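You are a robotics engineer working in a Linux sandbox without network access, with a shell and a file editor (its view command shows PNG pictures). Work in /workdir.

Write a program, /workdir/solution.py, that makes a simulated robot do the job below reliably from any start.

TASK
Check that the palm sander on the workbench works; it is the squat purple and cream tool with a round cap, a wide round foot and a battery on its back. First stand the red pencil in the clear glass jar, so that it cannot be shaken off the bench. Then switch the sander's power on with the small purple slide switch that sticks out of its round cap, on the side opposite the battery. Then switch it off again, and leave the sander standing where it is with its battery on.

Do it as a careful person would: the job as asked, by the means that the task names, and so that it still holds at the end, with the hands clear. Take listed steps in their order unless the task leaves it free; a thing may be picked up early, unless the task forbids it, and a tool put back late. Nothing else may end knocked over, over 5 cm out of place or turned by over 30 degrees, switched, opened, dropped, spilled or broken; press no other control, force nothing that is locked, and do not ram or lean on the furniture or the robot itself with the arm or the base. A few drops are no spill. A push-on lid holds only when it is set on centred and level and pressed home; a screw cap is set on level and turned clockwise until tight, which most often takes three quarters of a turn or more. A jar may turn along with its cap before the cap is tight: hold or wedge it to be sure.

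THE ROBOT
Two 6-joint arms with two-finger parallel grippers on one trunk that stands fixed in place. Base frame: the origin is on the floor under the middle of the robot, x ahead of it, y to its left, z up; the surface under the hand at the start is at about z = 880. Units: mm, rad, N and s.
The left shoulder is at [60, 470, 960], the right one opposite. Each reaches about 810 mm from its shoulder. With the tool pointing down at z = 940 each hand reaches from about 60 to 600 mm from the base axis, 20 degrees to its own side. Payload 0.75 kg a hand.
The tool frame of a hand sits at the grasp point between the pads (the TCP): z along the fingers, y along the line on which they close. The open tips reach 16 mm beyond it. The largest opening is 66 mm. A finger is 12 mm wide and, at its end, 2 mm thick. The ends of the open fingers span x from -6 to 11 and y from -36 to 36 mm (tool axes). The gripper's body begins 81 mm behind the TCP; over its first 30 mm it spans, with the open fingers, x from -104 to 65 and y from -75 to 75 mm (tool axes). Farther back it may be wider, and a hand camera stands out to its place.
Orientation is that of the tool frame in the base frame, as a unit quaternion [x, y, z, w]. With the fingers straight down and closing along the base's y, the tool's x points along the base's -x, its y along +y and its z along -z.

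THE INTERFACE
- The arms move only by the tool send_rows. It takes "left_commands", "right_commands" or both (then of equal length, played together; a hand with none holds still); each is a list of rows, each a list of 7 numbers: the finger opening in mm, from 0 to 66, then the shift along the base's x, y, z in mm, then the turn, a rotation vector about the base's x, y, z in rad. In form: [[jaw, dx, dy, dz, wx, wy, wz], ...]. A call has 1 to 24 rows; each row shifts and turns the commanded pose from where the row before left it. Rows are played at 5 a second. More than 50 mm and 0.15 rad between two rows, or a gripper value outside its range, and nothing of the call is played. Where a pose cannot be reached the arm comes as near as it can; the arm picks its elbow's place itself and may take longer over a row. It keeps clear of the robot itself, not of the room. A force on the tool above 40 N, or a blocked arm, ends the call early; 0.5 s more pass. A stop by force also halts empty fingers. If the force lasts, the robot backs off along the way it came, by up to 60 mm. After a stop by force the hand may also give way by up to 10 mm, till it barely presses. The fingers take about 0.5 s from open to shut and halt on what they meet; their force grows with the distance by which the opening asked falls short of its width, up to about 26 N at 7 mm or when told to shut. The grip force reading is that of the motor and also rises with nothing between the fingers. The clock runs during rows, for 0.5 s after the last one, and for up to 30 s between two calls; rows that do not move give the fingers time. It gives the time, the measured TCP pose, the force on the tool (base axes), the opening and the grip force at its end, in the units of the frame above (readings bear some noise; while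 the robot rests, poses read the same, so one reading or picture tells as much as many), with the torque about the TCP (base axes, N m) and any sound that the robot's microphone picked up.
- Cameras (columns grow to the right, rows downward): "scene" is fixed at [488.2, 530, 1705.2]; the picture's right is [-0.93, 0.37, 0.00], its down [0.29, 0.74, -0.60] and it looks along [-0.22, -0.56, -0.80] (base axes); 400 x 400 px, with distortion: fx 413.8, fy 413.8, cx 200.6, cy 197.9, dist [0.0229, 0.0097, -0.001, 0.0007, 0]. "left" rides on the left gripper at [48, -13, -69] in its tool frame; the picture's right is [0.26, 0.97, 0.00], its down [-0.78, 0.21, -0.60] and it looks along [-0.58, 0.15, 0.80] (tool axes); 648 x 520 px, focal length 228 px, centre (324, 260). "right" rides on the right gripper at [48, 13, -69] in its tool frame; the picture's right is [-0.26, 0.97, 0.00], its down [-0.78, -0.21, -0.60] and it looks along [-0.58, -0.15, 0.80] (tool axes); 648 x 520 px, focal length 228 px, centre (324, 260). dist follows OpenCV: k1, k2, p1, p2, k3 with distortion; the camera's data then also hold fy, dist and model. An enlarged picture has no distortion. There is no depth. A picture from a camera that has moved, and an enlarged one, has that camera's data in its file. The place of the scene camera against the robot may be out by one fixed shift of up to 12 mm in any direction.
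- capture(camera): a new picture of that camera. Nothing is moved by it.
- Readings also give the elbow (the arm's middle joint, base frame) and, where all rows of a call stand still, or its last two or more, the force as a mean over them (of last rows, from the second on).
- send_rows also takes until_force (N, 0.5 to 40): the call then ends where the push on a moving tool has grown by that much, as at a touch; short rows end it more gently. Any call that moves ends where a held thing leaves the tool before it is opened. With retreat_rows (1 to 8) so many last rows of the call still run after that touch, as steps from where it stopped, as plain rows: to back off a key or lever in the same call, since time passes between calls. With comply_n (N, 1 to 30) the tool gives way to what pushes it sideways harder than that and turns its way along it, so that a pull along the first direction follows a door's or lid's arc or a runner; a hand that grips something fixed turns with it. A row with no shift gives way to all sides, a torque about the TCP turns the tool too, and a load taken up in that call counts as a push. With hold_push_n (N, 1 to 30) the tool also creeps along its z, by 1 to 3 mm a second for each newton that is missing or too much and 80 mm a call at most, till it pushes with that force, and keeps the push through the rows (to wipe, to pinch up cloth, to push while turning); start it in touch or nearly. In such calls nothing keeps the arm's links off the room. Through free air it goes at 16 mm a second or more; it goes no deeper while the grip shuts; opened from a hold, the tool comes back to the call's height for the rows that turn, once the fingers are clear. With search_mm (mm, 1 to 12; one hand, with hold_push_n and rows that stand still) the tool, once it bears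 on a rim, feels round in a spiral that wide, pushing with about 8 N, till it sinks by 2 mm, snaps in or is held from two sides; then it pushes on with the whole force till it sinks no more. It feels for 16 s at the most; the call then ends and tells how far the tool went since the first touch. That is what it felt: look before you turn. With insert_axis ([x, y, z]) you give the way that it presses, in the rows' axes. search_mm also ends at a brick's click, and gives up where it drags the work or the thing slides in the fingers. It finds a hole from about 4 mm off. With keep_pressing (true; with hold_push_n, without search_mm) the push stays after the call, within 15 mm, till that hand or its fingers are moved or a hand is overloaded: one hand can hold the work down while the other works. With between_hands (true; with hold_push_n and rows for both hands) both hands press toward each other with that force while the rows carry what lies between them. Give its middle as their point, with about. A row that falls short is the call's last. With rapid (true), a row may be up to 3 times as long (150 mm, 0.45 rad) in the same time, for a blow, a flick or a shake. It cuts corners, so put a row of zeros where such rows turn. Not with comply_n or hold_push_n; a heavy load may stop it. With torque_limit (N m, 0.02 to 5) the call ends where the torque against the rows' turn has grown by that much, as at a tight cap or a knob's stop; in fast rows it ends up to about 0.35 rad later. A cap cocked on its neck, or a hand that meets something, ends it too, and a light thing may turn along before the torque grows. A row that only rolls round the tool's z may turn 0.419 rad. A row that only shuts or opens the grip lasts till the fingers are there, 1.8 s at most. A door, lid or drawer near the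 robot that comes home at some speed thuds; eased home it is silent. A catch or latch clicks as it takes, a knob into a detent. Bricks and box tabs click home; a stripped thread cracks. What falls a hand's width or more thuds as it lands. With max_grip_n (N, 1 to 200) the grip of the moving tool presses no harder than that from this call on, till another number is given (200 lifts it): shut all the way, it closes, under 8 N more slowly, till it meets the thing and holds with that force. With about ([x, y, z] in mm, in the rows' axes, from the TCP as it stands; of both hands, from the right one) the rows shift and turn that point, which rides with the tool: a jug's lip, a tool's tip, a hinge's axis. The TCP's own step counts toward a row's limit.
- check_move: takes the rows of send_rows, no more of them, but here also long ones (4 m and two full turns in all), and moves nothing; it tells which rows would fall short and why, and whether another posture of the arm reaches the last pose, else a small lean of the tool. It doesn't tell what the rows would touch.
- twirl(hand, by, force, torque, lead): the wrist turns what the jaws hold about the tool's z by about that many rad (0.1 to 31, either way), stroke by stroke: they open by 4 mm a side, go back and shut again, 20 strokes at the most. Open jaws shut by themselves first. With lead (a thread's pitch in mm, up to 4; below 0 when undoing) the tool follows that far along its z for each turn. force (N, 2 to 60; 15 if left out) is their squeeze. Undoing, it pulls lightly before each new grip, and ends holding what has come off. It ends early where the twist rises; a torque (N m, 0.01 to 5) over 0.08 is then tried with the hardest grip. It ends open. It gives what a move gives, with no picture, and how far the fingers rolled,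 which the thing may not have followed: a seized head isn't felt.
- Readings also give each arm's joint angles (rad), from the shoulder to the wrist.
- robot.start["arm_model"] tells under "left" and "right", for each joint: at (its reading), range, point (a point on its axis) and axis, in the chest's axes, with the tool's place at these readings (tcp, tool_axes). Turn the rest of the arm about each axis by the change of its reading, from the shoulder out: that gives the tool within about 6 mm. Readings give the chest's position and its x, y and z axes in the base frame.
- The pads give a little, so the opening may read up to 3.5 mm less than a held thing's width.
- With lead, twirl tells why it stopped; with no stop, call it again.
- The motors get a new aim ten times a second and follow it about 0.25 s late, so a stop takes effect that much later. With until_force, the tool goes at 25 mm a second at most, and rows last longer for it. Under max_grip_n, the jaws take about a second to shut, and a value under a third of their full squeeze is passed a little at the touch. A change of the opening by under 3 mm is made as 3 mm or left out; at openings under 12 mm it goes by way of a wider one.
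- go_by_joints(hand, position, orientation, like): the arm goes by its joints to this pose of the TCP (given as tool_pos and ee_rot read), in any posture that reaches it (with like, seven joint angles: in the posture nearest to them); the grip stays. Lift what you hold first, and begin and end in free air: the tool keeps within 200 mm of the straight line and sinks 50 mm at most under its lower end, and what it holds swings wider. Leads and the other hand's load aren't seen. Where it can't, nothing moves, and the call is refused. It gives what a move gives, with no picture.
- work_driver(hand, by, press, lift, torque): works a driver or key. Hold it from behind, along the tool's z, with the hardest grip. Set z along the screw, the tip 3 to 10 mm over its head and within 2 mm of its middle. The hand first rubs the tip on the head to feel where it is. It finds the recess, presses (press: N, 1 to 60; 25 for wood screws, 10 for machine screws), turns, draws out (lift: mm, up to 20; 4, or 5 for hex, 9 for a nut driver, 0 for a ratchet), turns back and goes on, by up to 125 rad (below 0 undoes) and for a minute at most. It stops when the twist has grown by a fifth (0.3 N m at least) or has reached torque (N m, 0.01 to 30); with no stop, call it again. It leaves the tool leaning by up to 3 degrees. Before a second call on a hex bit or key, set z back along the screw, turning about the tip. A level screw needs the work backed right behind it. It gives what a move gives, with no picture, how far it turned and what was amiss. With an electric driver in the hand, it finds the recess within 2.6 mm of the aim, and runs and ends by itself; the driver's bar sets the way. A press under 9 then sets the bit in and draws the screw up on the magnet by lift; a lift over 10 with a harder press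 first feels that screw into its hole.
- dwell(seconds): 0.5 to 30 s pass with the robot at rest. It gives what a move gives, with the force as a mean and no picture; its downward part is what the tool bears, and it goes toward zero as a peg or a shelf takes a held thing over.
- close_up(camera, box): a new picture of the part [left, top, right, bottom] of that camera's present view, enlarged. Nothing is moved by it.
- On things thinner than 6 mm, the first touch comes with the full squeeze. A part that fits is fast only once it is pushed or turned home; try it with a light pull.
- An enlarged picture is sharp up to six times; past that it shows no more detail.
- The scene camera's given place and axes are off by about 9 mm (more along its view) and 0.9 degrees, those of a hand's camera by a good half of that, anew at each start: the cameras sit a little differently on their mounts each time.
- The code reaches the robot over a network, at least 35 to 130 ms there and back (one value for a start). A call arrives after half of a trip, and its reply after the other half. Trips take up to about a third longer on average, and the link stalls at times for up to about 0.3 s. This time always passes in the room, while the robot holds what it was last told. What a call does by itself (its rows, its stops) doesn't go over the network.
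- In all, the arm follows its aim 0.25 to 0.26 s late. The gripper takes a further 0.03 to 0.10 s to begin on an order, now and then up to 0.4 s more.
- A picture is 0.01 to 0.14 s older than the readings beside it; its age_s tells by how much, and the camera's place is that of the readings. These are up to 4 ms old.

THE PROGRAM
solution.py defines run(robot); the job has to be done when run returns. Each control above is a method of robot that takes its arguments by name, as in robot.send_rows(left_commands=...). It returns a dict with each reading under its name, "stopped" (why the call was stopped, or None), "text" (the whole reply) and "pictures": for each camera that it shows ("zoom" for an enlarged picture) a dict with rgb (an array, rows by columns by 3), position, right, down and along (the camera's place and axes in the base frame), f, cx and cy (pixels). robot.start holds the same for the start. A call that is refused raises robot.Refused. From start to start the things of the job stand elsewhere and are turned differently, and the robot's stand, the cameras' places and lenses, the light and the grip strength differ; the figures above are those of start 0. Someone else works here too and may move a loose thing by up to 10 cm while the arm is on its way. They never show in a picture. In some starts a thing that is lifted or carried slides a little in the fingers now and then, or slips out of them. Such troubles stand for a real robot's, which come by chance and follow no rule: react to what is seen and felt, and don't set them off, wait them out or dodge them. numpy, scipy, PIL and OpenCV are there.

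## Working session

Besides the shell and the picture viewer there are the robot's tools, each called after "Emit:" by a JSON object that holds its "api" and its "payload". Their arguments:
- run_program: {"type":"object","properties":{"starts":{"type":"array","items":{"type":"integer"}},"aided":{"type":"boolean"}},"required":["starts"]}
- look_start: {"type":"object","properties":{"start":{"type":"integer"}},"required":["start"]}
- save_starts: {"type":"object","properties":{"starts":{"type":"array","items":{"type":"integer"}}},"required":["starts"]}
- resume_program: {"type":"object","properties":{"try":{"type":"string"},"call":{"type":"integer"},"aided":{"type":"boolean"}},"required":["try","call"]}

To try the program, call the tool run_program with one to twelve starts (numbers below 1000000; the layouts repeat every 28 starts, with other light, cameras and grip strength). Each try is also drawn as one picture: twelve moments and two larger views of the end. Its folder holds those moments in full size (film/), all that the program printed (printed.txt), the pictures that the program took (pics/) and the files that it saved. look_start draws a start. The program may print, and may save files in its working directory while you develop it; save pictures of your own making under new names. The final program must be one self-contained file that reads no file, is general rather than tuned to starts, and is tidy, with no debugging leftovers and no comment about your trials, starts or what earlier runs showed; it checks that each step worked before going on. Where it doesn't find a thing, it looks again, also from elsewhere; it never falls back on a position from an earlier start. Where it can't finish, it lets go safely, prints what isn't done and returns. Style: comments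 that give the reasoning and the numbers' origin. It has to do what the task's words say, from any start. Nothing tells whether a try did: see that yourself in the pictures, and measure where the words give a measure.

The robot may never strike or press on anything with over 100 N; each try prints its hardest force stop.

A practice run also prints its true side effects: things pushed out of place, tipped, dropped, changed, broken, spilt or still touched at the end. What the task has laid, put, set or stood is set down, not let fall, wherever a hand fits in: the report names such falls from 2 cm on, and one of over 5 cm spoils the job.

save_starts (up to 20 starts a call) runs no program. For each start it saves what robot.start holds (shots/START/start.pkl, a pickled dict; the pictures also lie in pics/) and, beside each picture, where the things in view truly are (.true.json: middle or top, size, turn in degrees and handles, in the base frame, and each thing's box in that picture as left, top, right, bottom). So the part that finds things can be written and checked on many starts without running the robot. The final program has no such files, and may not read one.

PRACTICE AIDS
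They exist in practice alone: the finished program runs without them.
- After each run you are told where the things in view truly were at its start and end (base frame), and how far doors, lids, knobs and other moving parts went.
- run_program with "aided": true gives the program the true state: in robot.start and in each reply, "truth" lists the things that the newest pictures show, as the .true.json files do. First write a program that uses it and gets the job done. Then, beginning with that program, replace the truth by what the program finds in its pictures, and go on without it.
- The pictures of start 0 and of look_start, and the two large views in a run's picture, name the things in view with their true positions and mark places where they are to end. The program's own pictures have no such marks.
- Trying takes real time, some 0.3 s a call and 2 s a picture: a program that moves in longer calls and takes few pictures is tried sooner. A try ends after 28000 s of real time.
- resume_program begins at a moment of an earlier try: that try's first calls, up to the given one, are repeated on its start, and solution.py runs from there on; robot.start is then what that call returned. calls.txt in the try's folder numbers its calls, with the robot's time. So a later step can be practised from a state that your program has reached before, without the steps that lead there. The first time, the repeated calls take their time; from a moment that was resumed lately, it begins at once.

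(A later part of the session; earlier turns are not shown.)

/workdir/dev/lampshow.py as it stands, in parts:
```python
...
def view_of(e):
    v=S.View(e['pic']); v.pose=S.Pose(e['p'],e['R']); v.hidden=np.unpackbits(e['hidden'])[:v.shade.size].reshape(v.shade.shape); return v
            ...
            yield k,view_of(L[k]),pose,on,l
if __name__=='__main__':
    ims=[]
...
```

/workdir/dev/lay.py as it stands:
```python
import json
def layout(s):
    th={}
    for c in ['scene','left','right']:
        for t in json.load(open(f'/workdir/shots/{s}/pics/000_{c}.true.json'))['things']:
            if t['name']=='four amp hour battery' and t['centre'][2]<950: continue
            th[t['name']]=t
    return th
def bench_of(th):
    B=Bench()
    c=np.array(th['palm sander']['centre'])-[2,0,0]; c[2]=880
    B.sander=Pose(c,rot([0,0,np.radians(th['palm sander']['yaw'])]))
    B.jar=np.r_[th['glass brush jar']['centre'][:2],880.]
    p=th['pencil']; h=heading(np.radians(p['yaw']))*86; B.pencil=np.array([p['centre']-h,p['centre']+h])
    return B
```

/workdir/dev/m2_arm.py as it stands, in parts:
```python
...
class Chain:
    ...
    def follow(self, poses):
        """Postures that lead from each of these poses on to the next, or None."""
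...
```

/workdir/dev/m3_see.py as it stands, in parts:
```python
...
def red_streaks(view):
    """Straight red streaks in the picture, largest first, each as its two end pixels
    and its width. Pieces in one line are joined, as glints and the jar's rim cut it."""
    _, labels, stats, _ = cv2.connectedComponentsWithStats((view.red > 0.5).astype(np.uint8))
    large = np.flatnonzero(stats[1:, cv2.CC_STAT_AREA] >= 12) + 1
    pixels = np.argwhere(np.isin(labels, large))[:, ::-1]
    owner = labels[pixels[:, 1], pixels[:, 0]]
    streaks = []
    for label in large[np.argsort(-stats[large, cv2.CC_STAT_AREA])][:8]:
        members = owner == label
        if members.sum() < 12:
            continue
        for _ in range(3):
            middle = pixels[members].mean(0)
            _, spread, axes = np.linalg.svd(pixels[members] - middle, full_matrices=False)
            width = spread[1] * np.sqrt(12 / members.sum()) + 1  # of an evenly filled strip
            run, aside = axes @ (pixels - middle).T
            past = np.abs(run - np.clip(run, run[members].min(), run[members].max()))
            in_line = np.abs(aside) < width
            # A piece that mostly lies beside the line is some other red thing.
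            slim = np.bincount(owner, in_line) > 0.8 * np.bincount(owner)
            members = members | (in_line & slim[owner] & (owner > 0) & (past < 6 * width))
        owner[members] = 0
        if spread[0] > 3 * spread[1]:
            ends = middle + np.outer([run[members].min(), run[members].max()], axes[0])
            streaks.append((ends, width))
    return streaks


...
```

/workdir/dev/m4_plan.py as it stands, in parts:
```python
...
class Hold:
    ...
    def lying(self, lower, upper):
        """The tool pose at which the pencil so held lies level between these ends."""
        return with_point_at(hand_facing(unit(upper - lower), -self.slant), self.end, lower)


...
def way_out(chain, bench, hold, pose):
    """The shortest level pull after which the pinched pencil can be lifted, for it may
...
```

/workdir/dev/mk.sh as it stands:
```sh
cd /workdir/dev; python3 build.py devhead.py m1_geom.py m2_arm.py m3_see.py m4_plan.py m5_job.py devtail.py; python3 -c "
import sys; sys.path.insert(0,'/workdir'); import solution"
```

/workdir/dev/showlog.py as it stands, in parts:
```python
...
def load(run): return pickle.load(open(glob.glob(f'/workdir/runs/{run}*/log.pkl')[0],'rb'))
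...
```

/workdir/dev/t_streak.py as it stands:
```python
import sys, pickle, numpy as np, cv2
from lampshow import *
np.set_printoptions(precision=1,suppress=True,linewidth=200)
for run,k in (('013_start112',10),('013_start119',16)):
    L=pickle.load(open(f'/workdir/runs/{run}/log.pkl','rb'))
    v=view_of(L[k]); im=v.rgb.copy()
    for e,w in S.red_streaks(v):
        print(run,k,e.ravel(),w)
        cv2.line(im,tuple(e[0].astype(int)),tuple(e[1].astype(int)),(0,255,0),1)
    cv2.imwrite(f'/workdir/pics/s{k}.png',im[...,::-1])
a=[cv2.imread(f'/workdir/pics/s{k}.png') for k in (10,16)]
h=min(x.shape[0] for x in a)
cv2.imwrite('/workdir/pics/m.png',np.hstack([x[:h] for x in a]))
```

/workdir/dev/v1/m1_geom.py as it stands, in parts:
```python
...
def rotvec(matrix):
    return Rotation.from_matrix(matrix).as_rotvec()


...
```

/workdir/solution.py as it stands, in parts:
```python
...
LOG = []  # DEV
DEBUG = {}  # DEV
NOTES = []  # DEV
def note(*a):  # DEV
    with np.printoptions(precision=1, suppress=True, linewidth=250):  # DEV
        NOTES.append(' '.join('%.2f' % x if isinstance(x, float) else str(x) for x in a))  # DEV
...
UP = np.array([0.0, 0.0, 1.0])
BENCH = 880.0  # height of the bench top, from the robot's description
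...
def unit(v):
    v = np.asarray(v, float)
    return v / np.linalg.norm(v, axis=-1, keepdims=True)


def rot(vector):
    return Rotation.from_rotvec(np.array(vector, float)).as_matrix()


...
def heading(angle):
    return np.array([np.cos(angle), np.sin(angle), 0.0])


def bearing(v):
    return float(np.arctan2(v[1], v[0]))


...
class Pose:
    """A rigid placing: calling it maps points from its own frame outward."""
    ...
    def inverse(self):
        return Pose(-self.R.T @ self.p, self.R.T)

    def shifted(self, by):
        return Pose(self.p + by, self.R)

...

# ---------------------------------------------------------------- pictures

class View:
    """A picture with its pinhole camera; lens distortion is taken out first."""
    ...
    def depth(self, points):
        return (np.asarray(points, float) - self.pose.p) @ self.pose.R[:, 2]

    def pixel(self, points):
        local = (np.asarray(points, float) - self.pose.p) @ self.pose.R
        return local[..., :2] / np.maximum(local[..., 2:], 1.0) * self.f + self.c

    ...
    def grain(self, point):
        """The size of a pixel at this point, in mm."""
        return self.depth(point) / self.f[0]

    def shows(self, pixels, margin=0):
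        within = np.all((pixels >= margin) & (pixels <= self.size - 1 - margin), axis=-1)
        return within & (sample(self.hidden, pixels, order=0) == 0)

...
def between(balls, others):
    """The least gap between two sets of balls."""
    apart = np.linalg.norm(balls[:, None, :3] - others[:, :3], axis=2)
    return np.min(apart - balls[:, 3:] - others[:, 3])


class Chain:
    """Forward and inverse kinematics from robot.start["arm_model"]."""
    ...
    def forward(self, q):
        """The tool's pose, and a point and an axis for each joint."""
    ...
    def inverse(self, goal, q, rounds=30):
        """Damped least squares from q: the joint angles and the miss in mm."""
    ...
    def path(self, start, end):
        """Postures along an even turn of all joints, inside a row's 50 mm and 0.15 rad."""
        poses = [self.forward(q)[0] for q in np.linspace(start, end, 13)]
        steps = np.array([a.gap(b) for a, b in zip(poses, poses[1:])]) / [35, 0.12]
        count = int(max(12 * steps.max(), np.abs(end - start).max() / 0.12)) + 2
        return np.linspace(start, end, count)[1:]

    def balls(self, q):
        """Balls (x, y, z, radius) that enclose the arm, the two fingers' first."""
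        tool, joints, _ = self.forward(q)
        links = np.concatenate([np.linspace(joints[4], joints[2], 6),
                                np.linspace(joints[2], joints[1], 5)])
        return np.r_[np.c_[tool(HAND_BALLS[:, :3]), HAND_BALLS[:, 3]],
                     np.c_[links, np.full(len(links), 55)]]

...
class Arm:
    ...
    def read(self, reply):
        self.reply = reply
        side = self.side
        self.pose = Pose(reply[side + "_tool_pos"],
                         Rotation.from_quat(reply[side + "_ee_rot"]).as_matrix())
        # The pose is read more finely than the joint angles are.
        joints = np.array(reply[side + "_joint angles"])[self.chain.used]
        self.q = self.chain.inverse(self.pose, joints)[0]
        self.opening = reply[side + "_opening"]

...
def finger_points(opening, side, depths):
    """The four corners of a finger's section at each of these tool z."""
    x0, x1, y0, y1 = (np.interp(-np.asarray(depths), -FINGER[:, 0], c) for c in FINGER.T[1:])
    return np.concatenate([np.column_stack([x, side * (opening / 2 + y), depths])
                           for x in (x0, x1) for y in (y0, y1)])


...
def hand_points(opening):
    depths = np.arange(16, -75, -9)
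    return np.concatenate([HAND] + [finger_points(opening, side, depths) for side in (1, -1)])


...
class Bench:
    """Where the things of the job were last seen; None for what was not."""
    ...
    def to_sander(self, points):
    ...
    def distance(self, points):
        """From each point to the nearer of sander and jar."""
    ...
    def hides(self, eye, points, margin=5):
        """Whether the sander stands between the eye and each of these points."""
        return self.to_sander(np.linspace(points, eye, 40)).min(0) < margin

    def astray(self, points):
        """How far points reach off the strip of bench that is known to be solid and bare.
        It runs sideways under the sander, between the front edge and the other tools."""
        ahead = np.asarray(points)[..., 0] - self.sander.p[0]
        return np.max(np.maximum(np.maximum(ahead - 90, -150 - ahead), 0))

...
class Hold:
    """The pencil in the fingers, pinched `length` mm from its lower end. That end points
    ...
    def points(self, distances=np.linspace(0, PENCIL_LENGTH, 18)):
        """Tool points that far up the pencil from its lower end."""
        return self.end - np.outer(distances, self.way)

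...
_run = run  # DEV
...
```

View /workdir/pics/m.png

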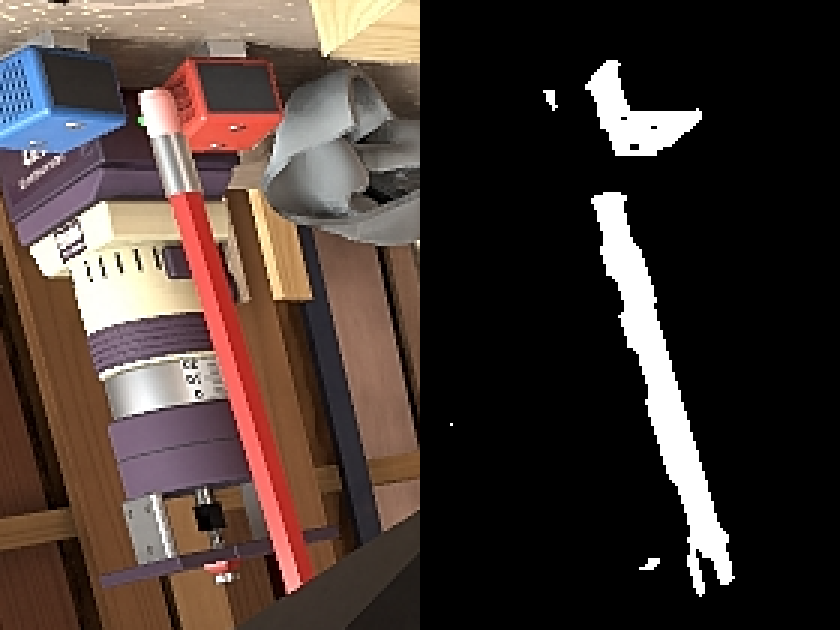

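```bash
cd /workdir/dev && python3 - <<'E'
s=open('m3_see.py').read()
old=s[s.index("            in_line = np.abs(aside) < width\n"):s.index("        owner[members] = 0")]
new='''            # A piece that mostly lies beside the line is some other red thing.
            in_line = np.bincount(owner, np.abs(aside)) < 0.4 * width * np.bincount(owner)
            members = members | (in_line[owner] & (owner > 0) & (past < 6 * width))
'''
s=s.replace(old,new); open('m3_see.py','w').write(s)
E
sh mk.sh; python3 t_streak.py
cat > t_streak3.py <<'E'
import sys, pickle, numpy as np, cv2, glob, importlib.util
from lampshow import *
np.set_printoptions(precision=0,suppress=True,linewidth=200)
sp=importlib.util.spec_from_file_location('old','/workdir/runs/013_start121/solution.py'); O=importlib.util.module_from_spec(sp); sp.loader.exec_module(O)
n=0
for run in sorted(glob.glob('/workdir/runs/01[0-4]_*')):
    L=pickle.load(open(run+'/log.pkl','rb'))
    for k,e in enumerate(L):
        if e['tag'] not in('watch','hover','survey'): continue
        v=view_of(e); a=O.red_streaks(v); b=S.red_streaks(v); n+=1
        if not a and not b: continue
        if bool(a)!=bool(b) or min(np.abs(a[0][0]-b[0][0]).max(),np.abs(a[0][0]-b[0][0][::-1]).max())>4:
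            print(run[-12:],k,e['tag'],[(x[0].ravel(),round(x[1])) for x in a[:1]],[(x[0].ravel(),round(x[1])) for x in b[:2]])
print(n)
E
python3 t_streak3.py
```

```text
013_start112 10 [341.2 294.  379.6 426.1] 12.952516251323942
013_start119 16 [302.7 329.6 322.8 370.1] 10.88033773841053
013_start119 16 [369.8 466.1 382.9 493.6] 5.763290074361192Traceback (most recent call last):
  File "/workdir/dev/t_streak3.py", line 9, in <module>
    if e['tag'] not in('watch','hover','survey'): continue
       ~^^^^^^^
TypeError: tuple indices must be integers or slices, not str
```

```bash
cd /workdir/dev && sed -i "s/if e\['tag'\] not in/if not isinstance(e,dict) or e['tag'] not in/" t_streak3.py && python3 t_streak3.py
```

```text
013_start112 10 watch [(array([337., 251., 376., 427.]), 18)] [(array([341., 294., 380., 426.]), 13)]
013_start112 11 watch [(array([337., 250., 376., 426.]), 18)] [(array([341., 293., 379., 425.]), 13)]
013_start112 14 watch [(array([337., 252., 377., 428.]), 18)] [(array([342., 295., 380., 427.]), 13)]
013_start112 15 watch [(array([337., 252., 377., 427.]), 18)] [(array([342., 295., 380., 426.]), 13)]
013_start112 18 watch [(array([337., 252., 379., 428.]), 18)] [(array([343., 296., 382., 427.]), 13)]
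013_start112 19 watch [(array([338., 252., 379., 428.]), 18)] [(array([343., 297., 382., 427.]), 13)]
013_start112 22 watch [(array([338., 251., 378., 426.]), 18)] [(array([344., 298., 380., 425.]), 13)]
013_start112 23 watch [(array([338., 251., 378., 426.]), 18)] [(array([344., 297., 381., 425.]), 13)]
013_start112 26 watch [(array([338., 253., 379., 431.]), 19)] [(array([344., 299., 382., 430.]), 13)]
013_start112 27 watch [(array([338., 253., 379., 431.]), 18)] [(array([344., 299., 382., 430.]), 13)]
013_start112 30 watch [(array([338., 252., 379., 431.]), 18)] [(array([344., 300., 382., 430.]), 13)]
013_start112 31 watch [(array([338., 252., 379., 431.]), 19)] [(array([344., 300., 382., 430.]), 13)]
013_start114 11 watch [(array([327., 294., 340., 379.]), 16)] [(array([325., 294., 337., 342.]), 8)]
013_start119 17 watch [(array([278., 264., 358., 476.]), 12)] [(array([293., 311., 360., 475.]), 8)]
013_start119 20 watch [(array([278., 267., 359., 480.]), 12)] [(array([293., 314., 361., 479.]), 9)]
013_start119 21 watch [(array([278., 267., 359., 480.]), 12)] [(array([293., 314., 361., 479.]), 9)]
013_start119 24 watch [(array([278., 265., 360., 480.]), 12)] [(array([294., 315., 362., 479.]), 8)]
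013_start119 25 watch [(array([278., 266., 360., 480.]), 12)] [(array([294., 316., 362., 479.]), 8)]
013_start119 28 watch [(array([277., 269., 360., 486.]), 12)] [(array([294., 321., 362., 485.]), 8)]
013_start119 29 watch [(array([278., 269., 360., 486.]), 12)] [(array([295., 321., 362., 485.]), 8)]
013_start119 32 watch [(array([279., 262., 362., 480.]), 12)] [(array([296., 315., 365., 479.]), 9)]
013_start119 33 watch [(array([279., 262., 363., 480.]), 12)] [(array([296., 315., 365., 479.]), 9)]
013_start119 36 watch [(array([278., 271., 360., 490.]), 12)] [(array([295., 324., 362., 489.]), 8)]
013_start119 37 watch [(array([280., 272., 362., 493.]), 12)] [(array([298., 327., 365., 492.]), 8)]
013_start119 40 watch [(array([278., 270., 361., 489.]), 12)] [(array([295., 323., 363., 488.]), 8)]
013_start119 48 watch [(array([285., 259., 361., 488.]), 14)] [(array([303., 321., 363., 488.]), 12)]
013_start119 51 watch [(array([285., 267., 363., 498.]), 14)] [(array([305., 331., 364., 498.]), 12)]
013_start119 52 watch [(array([285., 267., 363., 499.]), 14)] [(array([305., 331., 364., 498.]), 12)]
013_start119 55 watch [(array([285., 261., 364., 492.]), 14)] [(array([305., 325., 364., 492.]), 12)]
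013_start119 56 watch [(array([285., 261., 364., 492.]), 14)] [(array([305., 325., 365., 492.]), 12)]
013_start119 59 watch [(array([285., 267., 363., 501.]), 14)] [(array([306., 333., 364., 501.]), 12)]
013_start119 60 watch [(array([285., 267., 363., 502.]), 14)] [(array([306., 334., 365., 501.]), 12)]
013_start119 63 watch [(array([285., 266., 364., 500.]), 14)] [(array([306., 332., 365., 499.]), 12)]
013_start119 64 watch [(array([285., 266., 364., 500.]), 14)] [(array([306., 332., 365., 499.]), 12)]
013_start119 67 watch [(array([286., 267., 368., 501.]), 14)] [(array([308., 334., 368., 501.]), 12)]
013_start119 68 watch [(array([286., 267., 368., 501.]), 14)] [(array([308., 334., 368., 501.]), 12)]
013_start119 71 watch [(array([286., 266., 365., 502.]), 14)] [(array([307., 334., 367., 501.]), 12)]
013_start119 79 watch [(array([283., 266., 362., 503.]), 14)] [(array([305., 336., 363., 503.]), 12)]
013_start119 82 watch [(array([285., 264., 366., 500.]), 14)] [(array([307., 332., 367., 499.]), 12)]
013_start119 83 watch [(array([285., 264., 366., 500.]), 14)] [(array([307., 333., 367., 499.]), 12)]
013_start119 88 watch [(array([285., 270., 368., 510.]), 14)] [(array([309., 343., 369., 510.]), 12)]
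013_start119 89 watch [(array([285., 270., 368., 510.]), 14)] [(array([309., 343., 369., 510.]), 11)]
013_start119 92 watch [(array([285., 265., 367., 506.]), 14)] [(array([308., 338., 368., 505.]), 11)]
013_start119 93 watch [(array([285., 265., 368., 506.]), 14)] [(array([309., 338., 368., 506.]), 11)]
013_start119 96 watch [(array([284., 271., 367., 515.]), 14)] [(array([308., 347., 369., 515.]), 11)]
013_start119 97 watch [(array([284., 272., 368., 515.]), 14)] [(array([308., 347., 369., 514.]), 11)]
013_start119 100 watch [(array([285., 264., 366., 506.]), 14)] [(array([308., 339., 368., 505.]), 11)]
013_start119 101 watch [(array([285., 264., 366., 506.]), 14)] [(array([308., 339., 368., 505.]), 11)]
013_start119 104 watch [(array([284., 266., 367., 508.]), 13)] [(array([308., 341., 368., 508.]), 11)]
013_start119 112 watch [(array([279., 266., 360., 484.]), 10)] [(array([301., 331., 362., 483.]), 8)]
013_start119 115 watch [(array([280., 263., 362., 484.]), 10)] [(array([303., 330., 364., 483.]), 8)]
013_start119 116 watch [(array([280., 263., 362., 484.]), 10)] [(array([303., 330., 364., 483.]), 8)]
013_start119 119 watch [(array([280., 267., 364., 489.]), 10)] [(array([304., 335., 366., 488.]), 8)]
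013_start119 120 watch [(array([280., 267., 364., 489.]), 10)] [(array([304., 335., 366., 488.]), 8)]
013_start119 123 watch [(array([279., 270., 365., 493.]), 9)] [(array([304., 339., 366., 493.]), 8)]
457
```

```bash
cd /workdir/dev && cat > mock.py <<'E'
"""Kinematic stand-in for the robot with vision stubbed by truth: tests logic and planning only."""
import sys, pickle, time, json, numpy as np, traceback
sys.path.insert(0,'/workdir')
import solution as S
from solution import Pose, rot, rotvec, UP, BENCH, unit, heading, bearing, Rotation
exec(open('/workdir/dev/lay.py').read().replace('Bench()','S.Bench()'))
class Refused(Exception): pass
class Mock:
    Refused=Refused
    def __init__(s,lay,seed,pn=0.5,ps=0.3,pd=0.15,pj=0.1):
        s.rng=np.random.default_rng(seed); s.pn,s.ps,s.pd,s.pj=pn,ps,pd,pj
        s.start=pickle.load(open(f'/workdir/shots/{lay}/start.pkl','rb')); s.B=bench_of(layout(lay))
        s.chain={a:S.Chain(s.start,a) for a in('left','right')}
        s.cmd={a:Pose(s.start[a+'_tool_pos'],Rotation.from_quat(s.start[a+'_ee_rot']).as_matrix()) for a in s.chain}
        s.q={a:s.chain[a].inverse(s.cmd[a],np.array(s.start[a+'_joint angles'])[s.chain[a].used])[0] for a in s.chain}
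        s.eye={a:s.cmd[a].inverse()@S.View(s.start['pictures'][a]).pose for a in s.chain}
        s.open={'left':66.,'right':66.}; s.t=0; s.held=None; s.ends=s.B.pencil.copy(); s.in_jar=False; s.on=False; s.ever=False
        s.ev=[]; s.nudged=False; s.worst=99; s.todo=[]; s.pinched=None; s.jarnudge=s.rng.random()<pj
        s.willnudge=s.rng.random()<pn
    def pose(s,a): return s.chain[a].forward(s.q[a])[0]
    def reply(s,text=''):
        r={'time_s':s.t,'stopped':None,'text':text}
        for a in s.chain:
            p=s.pose(a); r[a+'_tool_pos']=p.p; r[a+'_ee_rot']=Rotation.from_matrix(p.R).as_quat(); r[a+'_opening']=s.open[a]
            j=np.zeros(7); j[s.chain[a].used]=s.q[a]; r[a+'_joint angles']=j
        return r
    def pencil(s): return s.pose('left')(s.held.points([0,172])) if s.held else s.ends
    def event(s,e):
        if not s.ev or s.ev[-1][:8]!=e[:8]: s.ev.append(e); S.note('## '+e)
    def free(s,ends): 
        pts=np.linspace(*ends,20); return s.B.distance(pts).min()>6 and pts[:,0].min()>s.B.sander.p[0]-175 and pts[:,0].max()<s.B.sander.p[0]+110
    def fall(s):
        e=s.pencil(); s.held=None; lo=e[np.argmin(e[:,2])]; hi=e[np.argmax(e[:,2])]
        if np.hypot(*(lo-s.B.jar)[:2])<30 and lo[2]<BENCH+200 and abs(unit(hi-lo)[2])>0.7:
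            if lo[2]-BENCH-7>20: s.event('fell into jar %d'%(lo[2]-BENCH-7))
            h=heading(s.rng.uniform(0,7)); f=s.B.jar+10*UP-30*h; s.ends=np.array([f,f+172*unit(56*h+98*UP)]); s.in_jar=True; return
        if lo[2]>BENCH+25: s.event('drop %d'%(lo[2]-BENCH))
        sp=min((e.mean(0)[2]-BENCH-4)/5,30)
        for k in range(200):
            m=np.r_[e.mean(0)[:2]+s.rng.normal(0,sp+k,2),BENCH+4]; h=heading(bearing(e[1]-e[0])+s.rng.normal(0,(sp+k)/60)); n=np.array([m-86*h,m+86*h])
            if s.free(n): s.ends=n; return
        s.ends=n
    def send_rows(s,left_commands=None,right_commands=None,hold_push_n=None,**o):
        a='left' if left_commands else 'right'; rows=left_commands or right_commands; text=''; C=s.chain[a]
        assert 1<=len(rows)<=24
        for r in rows:
            if np.linalg.norm(r[1:4])>50 or np.linalg.norm(r[4:])>0.15 or not 0<=r[0]<=66: s.event('REFUSED %s'%np.round(r,2)); raise Refused('row too long')
        for r in rows:
            s.t+=0.2; s.cmd[a]=Pose(s.cmd[a].p+r[1:4],rot(r[4:])@s.cmd[a].R)
            if hold_push_n and a=='left':
                p=s.pose(a); low=p(S.finger_points(s.open[a],1,[16]))[:,2].min()-BENCH
                if s.held:
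                    e=s.pencil(); lo=e[np.argmin(e[:,2])]; low=min(low,lo[2]-BENCH-(8 if np.hypot(*(lo-s.B.jar)[:2])<33 else 4))
                s.cmd[a]=s.cmd[a].shifted(-UP*np.clip(low,0,4))
            q0=s.q[a]; s.q[a],miss=C.inverse(s.cmd[a],q0)
            if miss>8: s.event('short %s %d'%(a,miss))
            if np.abs(s.q[a]-q0).max()>0.4: s.event('jump %s %.1f'%(a,np.abs(s.q[a]-q0).max()))
            p=s.pose(a); want=r[0]
            if a=='left':
                if s.held and want>10: s.fall()
                if not s.held and want<6 and s.open[a]>6 and not s.in_jar:
                    L=p.inverse()(s.ends); L=L[np.argsort(-L[:,0])]; w=unit(L[0]-L[1]); d=(L[0]-S.Hold.PINCH)@w
                    if np.linalg.norm(L[0]-d*w-S.Hold.PINCH)<9 and 2<d<170:
                        s.held=S.Hold(d,np.arctan2(w[2],w[0])); s.todo=[]; s.since=0
                        if s.rng.random()<s.ps: s.todo.append((s.rng.integers(10,150),'slip'))
                        if s.rng.random()<s.pd: s.todo.append((s.rng.integers(10,150),'out'))
                if s.held:
                    s.since+=1
                    for k,w in s.todo:
                        if k==s.since and s.held:
                            if w=='out': s.event('slip-out'); s.fall()
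                            else:
                                t=s.rng.choice([0.2,0.4,0.85,-0.3],p=[.3,.3,.3,.1]); s.held=S.Hold(min(s.held.length+s.rng.uniform(-5,17),168),s.held.slant+t); s.event('slip %.2f'%t)
                s.open[a]=max(want,6) if s.held else want
                if s.willnudge and not s.held and not s.in_jar and np.linalg.norm(np.linspace(*s.ends,10)-p.p,axis=1).min()<75:
                    s.willnudge=False
                    for k in range(100):
                        n=s.ends+s.rng.uniform(60,100)*heading(s.rng.uniform(0,7))
                        if s.free(n): s.ends=n; s.event('nudge'); break
                if s.jarnudge and s.held and np.linalg.norm(s.pencil()[0]-s.B.jar)<260:
                    s.jarnudge=False
                    for k in range(100):
                        n=s.B.jar+s.rng.uniform(60,100)*heading(s.rng.uniform(0,7))
                        if s.B.to_sander(n+60*UP)>50 and s.B.astray(n)==0: s.B.jar=n; s.event('jar nudge'); break
            else:
                t=s.B.sander.inverse()(p(S.TIP))
                if want>20: s.pinched=None
                elif s.pinched is None and 42<t[0]<52 and abs(t[1])<10: s.pinched=t[1]
                if s.pinched is not None and (t[1]-s.pinched)*(-1 if s.on else 1)>7: s.on=not s.on; s.ever=True; s.pinched=t[1]; text='heard a click'
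                s.open[a]=15 if s.pinched is not None else want
            pts=p(S.hand_points(s.open[a])); near=s.B.distance(pts)
            if a=='right' and np.linalg.norm(p.p-s.B.sander([45,0,120]))<45: near=near[:len(S.HAND)]
            c=near.min()
            if c<0: s.event('HIT %s hand %d'%(a,c))
            if s.in_jar and np.linalg.norm(pts[:,None]-np.linspace(*s.ends,20)[-8:],axis=2).min()<5 and s.t-s.rel>4: s.event('HIT standing pencil')
            if not s.in_jar: s.rel=s.t
            if pts[:,2].min()<BENCH-4: s.event('HIT bench %s %d'%(a,pts[:,2].min()-BENCH))
            if S.between(s.chain['left'].balls(s.q['left']),s.chain['right'].balls(s.q['right']))<-5: s.event('HIT arms')
            if s.B.distance(C.balls(s.q[a])[8:,:3]).min()<40: s.event('HIT link %s'%a)
            if s.held:
                e=np.linspace(*s.pencil(),30); x=e-s.B.jar; rr=np.hypot(x[:,0],x[:,1])
                if s.B.to_sander(e).min()<2: s.event('HIT pencil-sander')
                if np.any((x[:,2]<108)&(rr>31)&(rr<40)): s.event('HIT pencil-jar')
                if e[:,2].min()<BENCH-3: s.event('HIT pencil-bench')
        s.t+=0.6
        return s.reply(text)
    def close_up(s,camera,box):
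        k=648/(box[2]-box[0]); c=s.pose(camera)@s.eye[camera]; s.t+=0.3
        assert 0<=box[0]<box[2]<=648 and 0<=box[1]<box[3]<=520, box
        pic=dict(rgb=np.zeros((int((box[3]-box[1])*k),648,3),np.uint8),f=228*k,cx=(324-box[0])*k,cy=(260-box[1])*k,position=c.p,right=c.R[:,0],down=c.R[:,1],along=c.R[:,2])
        return dict(s.reply(),pictures={'zoom':pic})
def stub(m):
    def vis(v,p): return v.shows(v.pixel(p))&(v.depth(p)>10)
    def sander(v,*a): return m.B.sander if vis(v,m.B.sander(S.CAP)).mean()>0.7 else None
    S.find_sander=sander; S.fit_sander=sander
    S.fit_fingers=lambda s:(S.DEBUG.update(fingers=1),Pose())[1]
    S.lamp_lit=lambda v,s:m.on
    def rings(v,c,reach,least,nods=None):
        r=m.B.jar+108*UP+S.rings([(30,0)],12)
        return [Pose(m.B.jar+108*UP)] if (vis(v,r)&~m.B.hides(v.pose.p,r,0)).mean()>0.7 and np.abs(m.B.jar-c).max()<reach else []
    S.dark_rings=rings; S.find_jar=lambda v,g,c:Pose(m.B.jar) if g else None
    def streaks(v):
        e=m.pencil(); p=np.linspace(*e,173)[19:154]; ok=vis(v,p)&~m.B.hides(v.pose.p,p,0)
        if m.held and np.linalg.norm(v.pose.p-m.pose('left').p)>110:
            b=m.pose('left')(S.hand_points(6)); b=b[v.depth(b)<v.depth(p).mean()]
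            if len(b): ok&=np.linalg.norm(v.pixel(p)[:,None]-v.pixel(b),axis=2).min(1)*v.grain(p[60])>7
        if ok.sum()<25: return []
        i=np.flatnonzero(ok); px=v.pixel(p[[i[0],i[-1]]])
        return [(px,8/v.grain(p[60]))] if np.linalg.norm(px[1]-px[0])*v.grain(p[60])>24 else []
    S.red_streaks=streaks
def once(lay,seed,verbose=False,**k):
    m=Mock(lay,seed,**k); stub(m); S.NOTES.clear(); S.LOG.clear(); t=time.time()
    try: S._run(m)
    except Exception: print(traceback.format_exc()[-1200:])
    ok=m.in_jar and m.ever and not m.on
    tr=[n[8:48] for n in S.NOTES if n.startswith('TROUBLE')]
    print('ok ' if ok else 'FAIL',lay,seed,'t %d cpu %d'%(m.t,time.time()-t),m.ev,tr[:7],flush=True)
    if verbose: print('\n'.join(n for n in S.NOTES if 'settle' not in n))
if __name__=='__main__':
    mode=sys.argv[1]
    if mode=='calm':
        for lay in range(int(sys.argv[2]),28,2): once(lay,0,pn=0,ps=0,pd=0,pj=0)
    elif mode=='one': once(int(sys.argv[2]),int(sys.argv[3]),True,**(dict(pn=0,ps=0,pd=0,pj=0) if sys.argv[3]=='0' else {}))
    else:
        for seed in range(int(sys.argv[2]),int(sys.argv[3])): once(seed%28,seed)
E
export OMP_NUM_THREADS=1 OPENBLAS_NUM_THREADS=1; (python3 mock.py calm 0 > c0.txt 2>&1 &  python3 mock.py calm 1 > c1.txt 2>&1; wait); cat c0.txt c1.txt | cut -c1-400 | head -70
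```

```text
Not done: switch the sander on; switch the sander off (the sander is no longer where it stood).
FAIL 0 0 t 387 cpu 3 [] ['the sander is no longer where it stood', 'the sander is no longer where it stood', 'the sander is no longer where it stood', 'the sander is no longer where it stood', 'the sander is no longer where it stood', 'the sander is no longer where it stood', 'the sander is no longer where it stood']
Not done: switch the sander on; switch the sander off (the sander is no longer where it stood).
FAIL 2 0 t 378 cpu 3 [] ['the sander is no longer where it stood', 'the sander is no longer where it stood', 'the sander is no longer where it stood', 'the sander is no longer where it stood', 'the sander is no longer where it stood', 'the sander is no longer where it stood', 'the sander is no longer where it stood']
Not done: switch the sander on; switch the sander off (the sander is no longer where it stood).
FAIL 4 0 t 373 cpu 3 [] ['the sander is no longer where it stood', 'the sander is no longer where it stood', 'the sander is no longer where it stood', 'the sander is no longer where it stood', 'the sander is no longer where it stood', 'the sander is no longer where it stood', 'the sander is no longer where it stood']
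Not done: switch the sander on; switch the sander off (the sander is no longer where it stood).
FAIL 6 0 t 368 cpu 4 [] ['the sander is no longer where it stood', 'the sander is no longer where it stood', 'the sander is no longer where it stood', 'the sander is no longer where it stood', 'the sander is no longer where it stood', 'the sander is no longer where it stood', 'the sander is no longer where it stood']
Not done: switch the sander on; switch the sander off (the sander is no longer where it stood).
FAIL 8 0 t 377 cpu 3 [] ['the sander is no longer where it stood', 'the sander is no longer where it stood', 'the sander is no longer where it stood', 'the sander is no longer where it stood', 'the sander is no longer where it stood', 'the sander is no longer where it stood', 'the sander is no longer where it stood']
Not done: switch the sander on; switch the sander off (the sander is no longer where it stood).
FAIL 10 0 t 389 cpu 3 [] ['the sander is no longer where it stood', 'the sander is no longer where it stood', 'the sander is no longer where it stood', 'the sander is no longer where it stood', 'the sander is no longer where it stood', 'the sander is no longer where it stood', 'the sander is no longer where it stood']
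Not done: switch the sander on; switch the sander off (the sander is no longer where it stood).
FAIL 12 0 t 371 cpu 3 [] ['the sander is no longer where it stood', 'the sander is no longer where it stood', 'the sander is no longer where it stood', 'the sander is no longer where it stood', 'the sander is no longer where it stood', 'the sander is no longer where it stood', 'the sander is no longer where it stood']
Not done: switch the sander on; switch the sander off (the sander is no longer where it stood).
FAIL 14 0 t 370 cpu 3 [] ['the sander is no longer where it stood', 'the sander is no longer where it stood', 'the sander is no longer where it stood', 'the sander is no longer where it stood', 'the sander is no longer where it stood', 'the sander is no longer where it stood', 'the sander is no longer where it stood']
Not done: switch the sander on; switch the sander off (the sander is no longer where it stood).
FAIL 16 0 t 382 cpu 3 [] ['the sander is no longer where it stood', 'the sander is no longer where it stood', 'the sander is no longer where it stood', 'the sander is no longer where it stood', 'the sander is no longer where it stood', 'the sander is no longer where it stood', 'the sander is no longer where it stood']
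Not done: switch the sander on; switch the sander off (the sander is no longer where it stood).
FAIL 18 0 t 381 cpu 4 [] ['the sander is no longer where it stood', 'the sander is no longer where it stood', 'the sander is no longer where it stood', 'the sander is no longer where it stood', 'the sander is no longer where it stood', 'the sander is no longer where it stood', 'the sander is no longer where it stood']
Not done: switch the sander on; switch the sander off (the sander is no longer where it stood).
FAIL 20 0 t 365 cpu 3 [] ['the sander is no longer where it stood', 'the sander is no longer where it stood', 'the sander is no longer where it stood', 'the sander is no longer where it stood', 'the sander is no longer where it stood', 'the sander is no longer where it stood', 'the sander is no longer where it stood']
Not done: switch the sander on; switch the sander off (the sander is no longer where it stood).
FAIL 22 0 t 371 cpu 3 [] ['the sander is no longer where it stood', 'the sander is no longer where it stood', 'the sander is no longer where it stood', 'the sander is no longer where it stood', 'the sander is no longer where it stood', 'the sander is no longer where it stood', 'the sander is no longer where it stood']
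Not done: switch the sander on; switch the sander off (the sander is no longer where it stood).
FAIL 24 0 t 375 cpu 3 [] ['the sander is no longer where it stood', 'the sander is no longer where it stood', 'the sander is no longer where it stood', 'the sander is no longer where it stood', 'the sander is no longer where it stood', 'the sander is no longer where it stood', 'the sander is no longer where it stood']
Not done: switch the sander on; switch the sander off (the sander is no longer where it stood).
FAIL 26 0 t 361 cpu 3 [] ['the sander is no longer where it stood', 'the sander is no longer where it stood', 'the sander is no longer where it stood', 'the sander is no longer where it stood', 'the sander is no longer where it stood', 'the sander is no longer where it stood', 'the sander is no longer where it stood']
Not done: switch the sander on; switch the sander off (the sander is no longer where it stood).
FAIL 1 0 t 381 cpu 3 [] ['the sander is no longer where it stood', 'the sander is no longer where it stood', 'the sander is no longer where it stood', 'the sander is no longer where it stood', 'the sander is no longer where it stood', 'the sander is no longer where it stood', 'the sander is no longer where it stood']
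Not done: switch the sander on; switch the sander off (the sander is no longer where it stood).
FAIL 3 0 t 384 cpu 4 [] ['the sander is no longer where it stood', 'the sander is no longer where it stood', 'the sander is no longer where it stood', 'the sander is no longer where it stood', 'the sander is no longer where it stood', 'the sander is no longer where it stood', 'the sander is no longer where it stood']
Not done: switch the sander on; switch the sander off (the sander is no longer where it stood).
FAIL 5 0 t 378 cpu 3 [] ['the sander is no longer where it stood', 'the sander is no longer where it stood', 'the sander is no longer where it stood', 'the sander is no longer where it stood', 'the sander is no longer where it stood', 'the sander is no longer where it stood', 'the sander is no longer where it stood']
Not done: switch the sander on; switch the sander off (the sander is no longer where it stood).
FAIL 7 0 t 366 cpu 3 [] ['the sander is no longer where it stood', 'the sander is no longer where it stood', 'the sander is no longer where it stood', 'the sander is no longer where it stood', 'the sander is no longer where it stood', 'the sander is no longer where it stood', 'the sander is no longer where it stood']
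Not done: switch the sander on; switch the sander off (the sander is no longer where it stood).
FAIL 9 0 t 372 cpu 3 [] ['the sander is no longer where it stood', 'the sander is no longer where it stood', 'the sander is no longer where it stood', 'the sander is no longer where it stood', 'the sander is no longer where it stood', 'the sander is no longer where it stood', 'the sander is no longer where it stood']
Not done: switch the sander on; switch the sander off (the right hand finds no free way).
FAIL 11 0 t 199 cpu 2 [] ['the right hand finds no free way', 'the right hand finds no free way', 'the right hand finds no free way', 'the right hand finds no free way', 'the right hand finds no free way', 'the right hand finds no free way', 'the right hand finds no free way']
Not done: switch the sander on; switch the sander off (the sander is no longer where it stood).
FAIL 13 0 t 371 cpu 3 [] ['the sander is no longer where it stood', 'the sander is no longer where it stood', 'the sander is no longer where it stood', 'the sander is no longer where it stood', 'the sander is no longer where it stood', 'the sander is no longer where it stood', 'the sander is no longer where it stood']
Not done: switch the sander on; switch the sander off (the sander is no longer where it stood).
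FAIL 15 0 t 367 cpu 4 [] ['the sander is no longer where it stood', 'the sander is no longer where it stood', 'the sander is no longer where it stood', 'the sander is no longer where it stood', 'the sander is no longer where it stood', 'the sander is no longer where it stood', 'the sander is no longer where it stood']
Not done: switch the sander on; switch the sander off (the sander is no longer where it stood).
FAIL 17 0 t 369 cpu 4 [] ['the sander is no longer where it stood', 'the sander is no longer where it stood', 'the sander is no longer where it stood', 'the sander is no longer where it stood', 'the sander is no longer where it stood', 'the sander is no longer where it stood', 'the sander is no longer where it stood']
Not done: stand the pencil in the jar; switch the sander on; switch the sander off (there is no room to take the pencil).
FAIL 19 0 t 117 cpu 2 [] ['there is no room to take the pencil', 'there is no room to take the pencil', 'there is no room to take the pencil', 'there is no room to take the pencil', 'there is no room to take the pencil', 'there is no room to take the pencil', 'there is no room to take the pencil']
Not done: switch the sander on; switch the sander off (the sander is no longer where it stood).
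FAIL 21 0 t 398 cpu 3 [] ['the sander is no longer where it stood', 'the sander is no longer where it stood', 'the sander is no longer where it stood', 'the sander is no longer where it stood', 'the sander is no longer where it stood', 'the sander is no longer where it stood', 'the sander is no longer where it stood']
Not done: stand the pencil in the jar; switch the sander on; switch the sander off (there is no room to take the pencil).
FAIL 23 0 t 76 cpu 12 [] ['there is no room to take the pencil', 'there is no room to take the pencil', 'there is no room to take the pencil', 'there is no room to take the pencil', 'there is no room to take the pencil', 'there is no room to take the pencil', 'there is no room to take the pencil']
Not done: switch the sander on; switch the sander off (the sander is no longer where it stood).
FAIL 25 0 t 379 cpu 3 [] ['the sander is no longer where it stood', 'the sander is no longer where it stood', 'the sander is no longer where it stood', 'the sander is no longer where it stood', 'the sander is no longer where it stood', 'the sander is no longer where it stood', 'the sander is no longer where it stood']
Not done: switch the sander on; switch the sander off (the sander is no longer where it stood).
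FAIL 27 0 t 373 cpu 3 [] ['the sander is no longer where it stood', 'the sander is no longer where it stood', 'the sander is no longer where it stood', 'the sander is no longer where it stood', 'the sander is no longer where it stood', 'the sander is no longer where it stood', 'the sander is no longer where it stood']
```

```bash
cd /workdir/dev && sed -i 's/S.find_sander=sander; S.fit_sander=sander/S.find_sander=sander; S.fit_sander=lambda v,*a: m.B.sander if vis(v,m.B.sander(S.CAP)).mean()>0.2 else None/' mock.py && export OMP_NUM_THREADS=1 OPENBLAS_NUM_THREADS=1; for l in 11 19 23; do python3 mock.py one $l 0 | cut -c1-170 | grep -v '^  look' | awk '!s[$0]++' | head -32; done; python3 - <<'E'
import sys; sys.argv=['x']
from mock import *
np.set_printoptions(precision=0,suppress=True,linewidth=200)
for l in (11,19,23):
    B=bench_of(layout(l)); print(l,B.sander.p,np.degrees(rotvec(B.sander.R)),B.jar,B.pencil.ravel())
E
```

```text
Not done: switch the sander on; switch the sander off (the right hand finds no free way).
FAIL 11 0 t 199 cpu 2 [] ['the right hand finds no free way', 'the right hand finds no free way', 'the right hand finds no free way', 'the right hand finds no free way', 
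travel right [ 280. -423. 1180.] rise 0
travel left [ 292.7  160.  1207.3] rise 0
survey [550. -30. 880.] None [437. 103. 884.] {'pencil': (134, array([ True,  True]))}
travel left [ 332.7  300.  1207.3] rise 0
survey [550. -30. 880.] [513. 271. 880.] [437. 103. 884.] {}
travel left [ 455.   460.  1022.8] rise 0
  fingers 1
pick 125 11.46 [0. 0. 0.]
travel left [ 430.1  146.8 1045.2] rise 0
   pencil [-0.  0.  0. -0.  0.  0.] {'fingers': 1, 'pencil': (134, array([ True,  True]))}
   pencil [ 0.  0.  0.  0. -0.  0.] {'pencil': (122, array([False,  True]))}
   pencil [ 0. -0.  0.  0.  0.  0.] {'pencil': (106, array([False,  True]))}
pressed [-0.5 -0.5  0.9]
   pencil [0. 0. 0. 0. 0. 0.] {'pencil': (97, array([False,  True]))}
   aside -0.58
travel left [ 513.   282.2 1163.3] rise 90
travel right [ 502.   -39.8 1203.4] rise 0
   jar True elev 30.72 dist 437.18 {}
   moved [0. 0. 0.] [0. 0. 0.]
travel right [ 193.9   86.8 1208.6] rise 0
   jar True elev 25.23 dist 499.17 {}
   fit len 124.77 slant 11.46 swerve 0.00 error [0.  0.  0.2] miss [0. 0.] end [ -0.6  -0.6 145.7] [True, True] mid [  0.9  -0.6 231.7]
stage 0 [ -0.6  -0.6 145.7] [-0.  0. -1.]
   jar True elev 30.45 dist 433.90 {}
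   fit len 124.77 slant 11.46 swerve 0.00 error [0.  0.  0.2] miss [0. 0.] end [-2.  -1.  67.1] [True, True] mid [  1.1  -0.8 153.1]
stage 1 [-2.  -1.  67.1] [-0. -0. -1.]
   jar True elev 25.23 dist 499.16 {}
   fit len 124.77 slant 11.46 swerve -0.00 error [0.  0.  0.2] miss [0. 0.] end [-0. -0.  8.] [True, True] mid [-0. -0. 94.]
stage 2 [-0. -0.  8.] [-0.  0. -1.]
travel left [ 280.  423. 1180.] rise 40
Not done: stand the pencil in the jar; switch the sander on; switch the sander off (there is no room to take the pencil).
FAIL 19 0 t 117 cpu 1 [] ['there is no room to take the pencil', 'there is no room to take the pencil', 'there is no room to take the pencil', 'there is no room to take t
travel right [ 280.1 -422.9 1180. ] rise 0
travel left [ 292.7  160.  1207.3] rise 0
survey [450.  70. 880.] None [442. 199. 884.] {'pencil': (134, array([ True,  True]))}
travel left [ 332.7  300.  1207.3] rise 0
survey [450.  70. 880.] [481. 363. 880.] [442. 199. 884.] {}
travel left [ 315.   500.  1022.8] rise 0
  fingers 1
TROUBLE there is no room to take the pencil
survey [450.  70. 880.] None [442. 199. 884.] {'fingers': 1, 'pencil': (134, array([ True,  True]))}
travel left [ 280.1  423.1 1180. ] rise 0
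Not done: stand the pencil in the jar; switch the sander on; switch the sander off (there is no room to take the pencil).
FAIL 23 0 t 76 cpu 11 [] ['there is no room to take the pencil', 'there is no room to take the pencil', 'there is no room to take the pencil', 'there is no room to take t
travel right [ 279.7 -422.9 1180. ] rise 0
travel left [ 292.7  160.  1207.3] rise 0
survey [400. -80. 880.] [388. 242. 880.] [391.  72. 884.] {'pencil': (134, array([ True,  True]))}
travel left [ 305.   420.  1022.8] rise 0
  fingers 1
TROUBLE there is no room to take the pencil
survey [400. -80. 880.] [388. 242. 880.] [391.  72. 884.] {'fingers': 1, 'pencil': (134, array([ True,  True]))}
travel left [ 279.9  423.1 1180. ] rise 0
11 [550. -30. 880.] [  0.   0. -90.] [513. 271. 880.] [450.  18. 884. 424. 188. 884.]
19 [450.  70. 880.] [  0.   0. -90.] [481. 363. 880.] [372. 148. 884. 512. 250. 884.]
23 [400. -80. 880.] [  0.   0. -90.] [388. 242. 880.] [435. 146. 884. 347.  -2. 884.]
```

```bash
cd /workdir/dev && cat > t_pick.py <<'E'
from mock import *
import itertools
np.set_printoptions(precision=0,suppress=True,linewidth=200)
for l in (19,23,5,13,25):
    B=bench_of(layout(l)); C=S.Chain(pickle.load(open(f'/workdir/shots/{l}/start.pkl','rb')),'left')
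    print('layout',l,B.sander.p,B.jar,B.pencil.ravel(),'pencil clear',B.distance(np.linspace(*B.pencil,20)).min())
    for k,ends in enumerate((B.pencil,B.pencil[::-1])):
      for length in (160,145,125,105,85,45):
        row=[]
        for slant in (0.6,0.4,0.2,0,-0.2,-0.4):
            h=S.Hold(length,slant); pose=h.lying(*ends); path=[pose.shifted(z*UP) for z in (150,100,60,30,0)]
            room=B.room(path,S.hand_points(30)); f=C.follow(path[::2]) is not None
            w=S.way_out(C,B,h,pose) if room>3 and f else '-'
            row.append('%4d%s%s'%(room,' ' if f else 'x','N' if w is None else '-' if isinstance(w,str) else str(int(np.linalg.norm(w)/30))))
        print('  ',k,length,' '.join(row))
E
python3 t_pick.py
```

```text
layout 19 [450.  70. 880.] [481. 363. 880.] [372. 148. 884. 512. 250. 884.] pencil clear 32.6345951487399
   0 160   -9x-   -9x-   -6 -    3 1   -7 -  -22 -
   0 145   -9x-   -9 -   -1 -   -2 -  -13 -  -27 -
   0 125   -8x-   -1 -   -3 -  -13 -  -20 -  -36 -
   0 105    0 -   -4 -  -14 -  -19 -  -36 -  -34 -
   0 85   -4 -  -15 -  -19 -  -35 -  -35 -  -36 -
   0 45  -24 -  -35 -  -37 -  -34 -  -31 -  -24 -
   1 160   -3 -  -13 -  -18 -  -22 -  -35 -  -35 -
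   1 145  -12 -  -20 -  -20 -  -32 -  -35 -  -34 -
   1 125  -19 -  -22 -  -32 -  -34 -  -35 -  -36 -
   1 105  -28 -  -33 -  -34 -  -37 -  -34 -  -21 -
   1 85  -34 -  -36 -  -36 -  -33 -  -21 -  -21 -
   1 45  -36 -  -35 -  -21 -  -19 -  -20 -  -13 -
layout 23 [400. -80. 880.] [388. 242. 880.] [435. 146. 884. 347.  -2. 884.] pencil clear 32.17523133918768
   0 160  -41x-  -42x-  -39x-  -36x-  -35 -  -32 -
   0 145  -41x-  -42x-  -36x-  -36x-  -33 -  -26 -
   0 125  -41x-  -34x-  -37x-  -32x-  -22 -  -23 -
   0 105  -34x-  -37x-  -33x-  -22 -  -23 -  -22 -
   0 85  -37x-  -33x-  -23x-  -22 -  -22 -  -21 -
   0 45  -35x-  -26 -  -25 -  -25 -   -9 -   -2 -
   1 160  -28 -  -24 -  -11 -    6 N   21 1    0 -
   1 145  -28 -  -17 -    0 -   20 N   10 N  -12 -
   1 125  -16 -    0 -   18 N   10 N   -6 -  -23 -
   1 105    1 -   18 N    8 N   -7 -  -23 -  -27x-
   1 85   11 N    6 N   -9 -  -23 -  -24x-  -35x-
   1 45  -11 -  -22 -  -23 -  -33x-  -36x-  -36x-
layout 5 [450. -30. 880.] [442. 133. 880.] [318. 377. 884. 460. 281. 884.] pencil clear 113.03684888906645
   0 160   13x-   15x-   23 0   37 0   51 0   66 0
   0 145   14x-   21x-   32 0   48 0   63 0   72 0
   0 125   22x-   32 0   47 0   61 0   66 0   79 0
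   0 105   34x-   46 0   60 0   65 0   73 0   89 0
   0 85   48x-   59 0   62 0   71 0   83 0  101 0
   0 45   62 0   66 0   77 0   92 0  108 0  129 0
   1 160  201x-  184 0  168 0  153 0  137x-  118x-
   1 145  187x-  171 0  155 0  140 0  125x-  108x-
   1 125  170x-  154 0  139 0  125 0  110x-   94x-
   1 105  153x-  137 0  123 0  110x-   96x-   78x-
   1 85  137x-  122 0  108 0   96x-   78x-   61x-
   1 45  107x-   94 0   79x-   63x-   45x-   31x-
layout 13 [ 450. -130.  880.] [431. 154. 880.] [335. 185. 884. 293.  19. 884.] pencil clear 64.96093882053567
   0 160   46x-   45x-   45x-   45 0   51 0   46 0
   0 145   45x-   45x-   45 0   49 0   50 0   33 0
   0 125   45x-   45x-   48 0   50 0   33 0   15 0
   0 105   45x-   48x-   49 0   36 0   15 0   -1 -
   0 85   49x-   48 0   34 0   17 0   -1 -  -14 -
   0 45   29 0   14 0    0 -  -12 -  -17 -  -17 -
   1 160   -6 -  -15 -  -16 -  -16 -  -17 -  -11 -
   1 145  -15 -  -16 -  -16 -  -17 -  -13 -   -1 -
   1 125  -17 -  -17 -  -17 -  -12 -    0 -   15 0
   1 105  -17 -  -17 -  -11 -    2 -   17 0   34 0
   1 85  -18 -  -13 -    0 -   19 0   32 0   40 0
   1 45    1 -   17 0   29 0   30 0   39 0   45x-
layout 25 [400. -80. 880.] [424. 173. 880.] [311.  49. 884. 353. 215. 884.] pencil clear 43.41278091967624
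   0 160    0 -  -17 -  -22 -  -25 -  -28 -  -27 -
   0 145  -15 -  -23 -  -25 -  -25 -  -25 -  -23 -
   0 125  -27 -  -28 -  -28 -  -25 -  -22 -   -6 -
   0 105  -35 -  -34 -  -31 -  -21 -   -4 -   13 0
   0 85  -37 -  -32 -  -19 -   -2 -   11 0    9 0
   0 45  -22 -   -4 -    8 0    8 0    2 -  -17 -
   1 160  -21x-  -22x-  -20 -   -8 -    9 0   22 0
   1 145  -20x-  -21x-  -15 -    5 0   22 0   12 0
   1 125  -21x-  -15 -    4 0   19 0   13 0   -6 -
   1 105  -12x-    4 0   12 0   13 0   -6 -  -21 -
   1 85    6x-    9 0   13 0   -4 -  -20 -  -34 -
   1 45    7 0   -8 -  -22 -  -25 -  -28 -  -28 -
```

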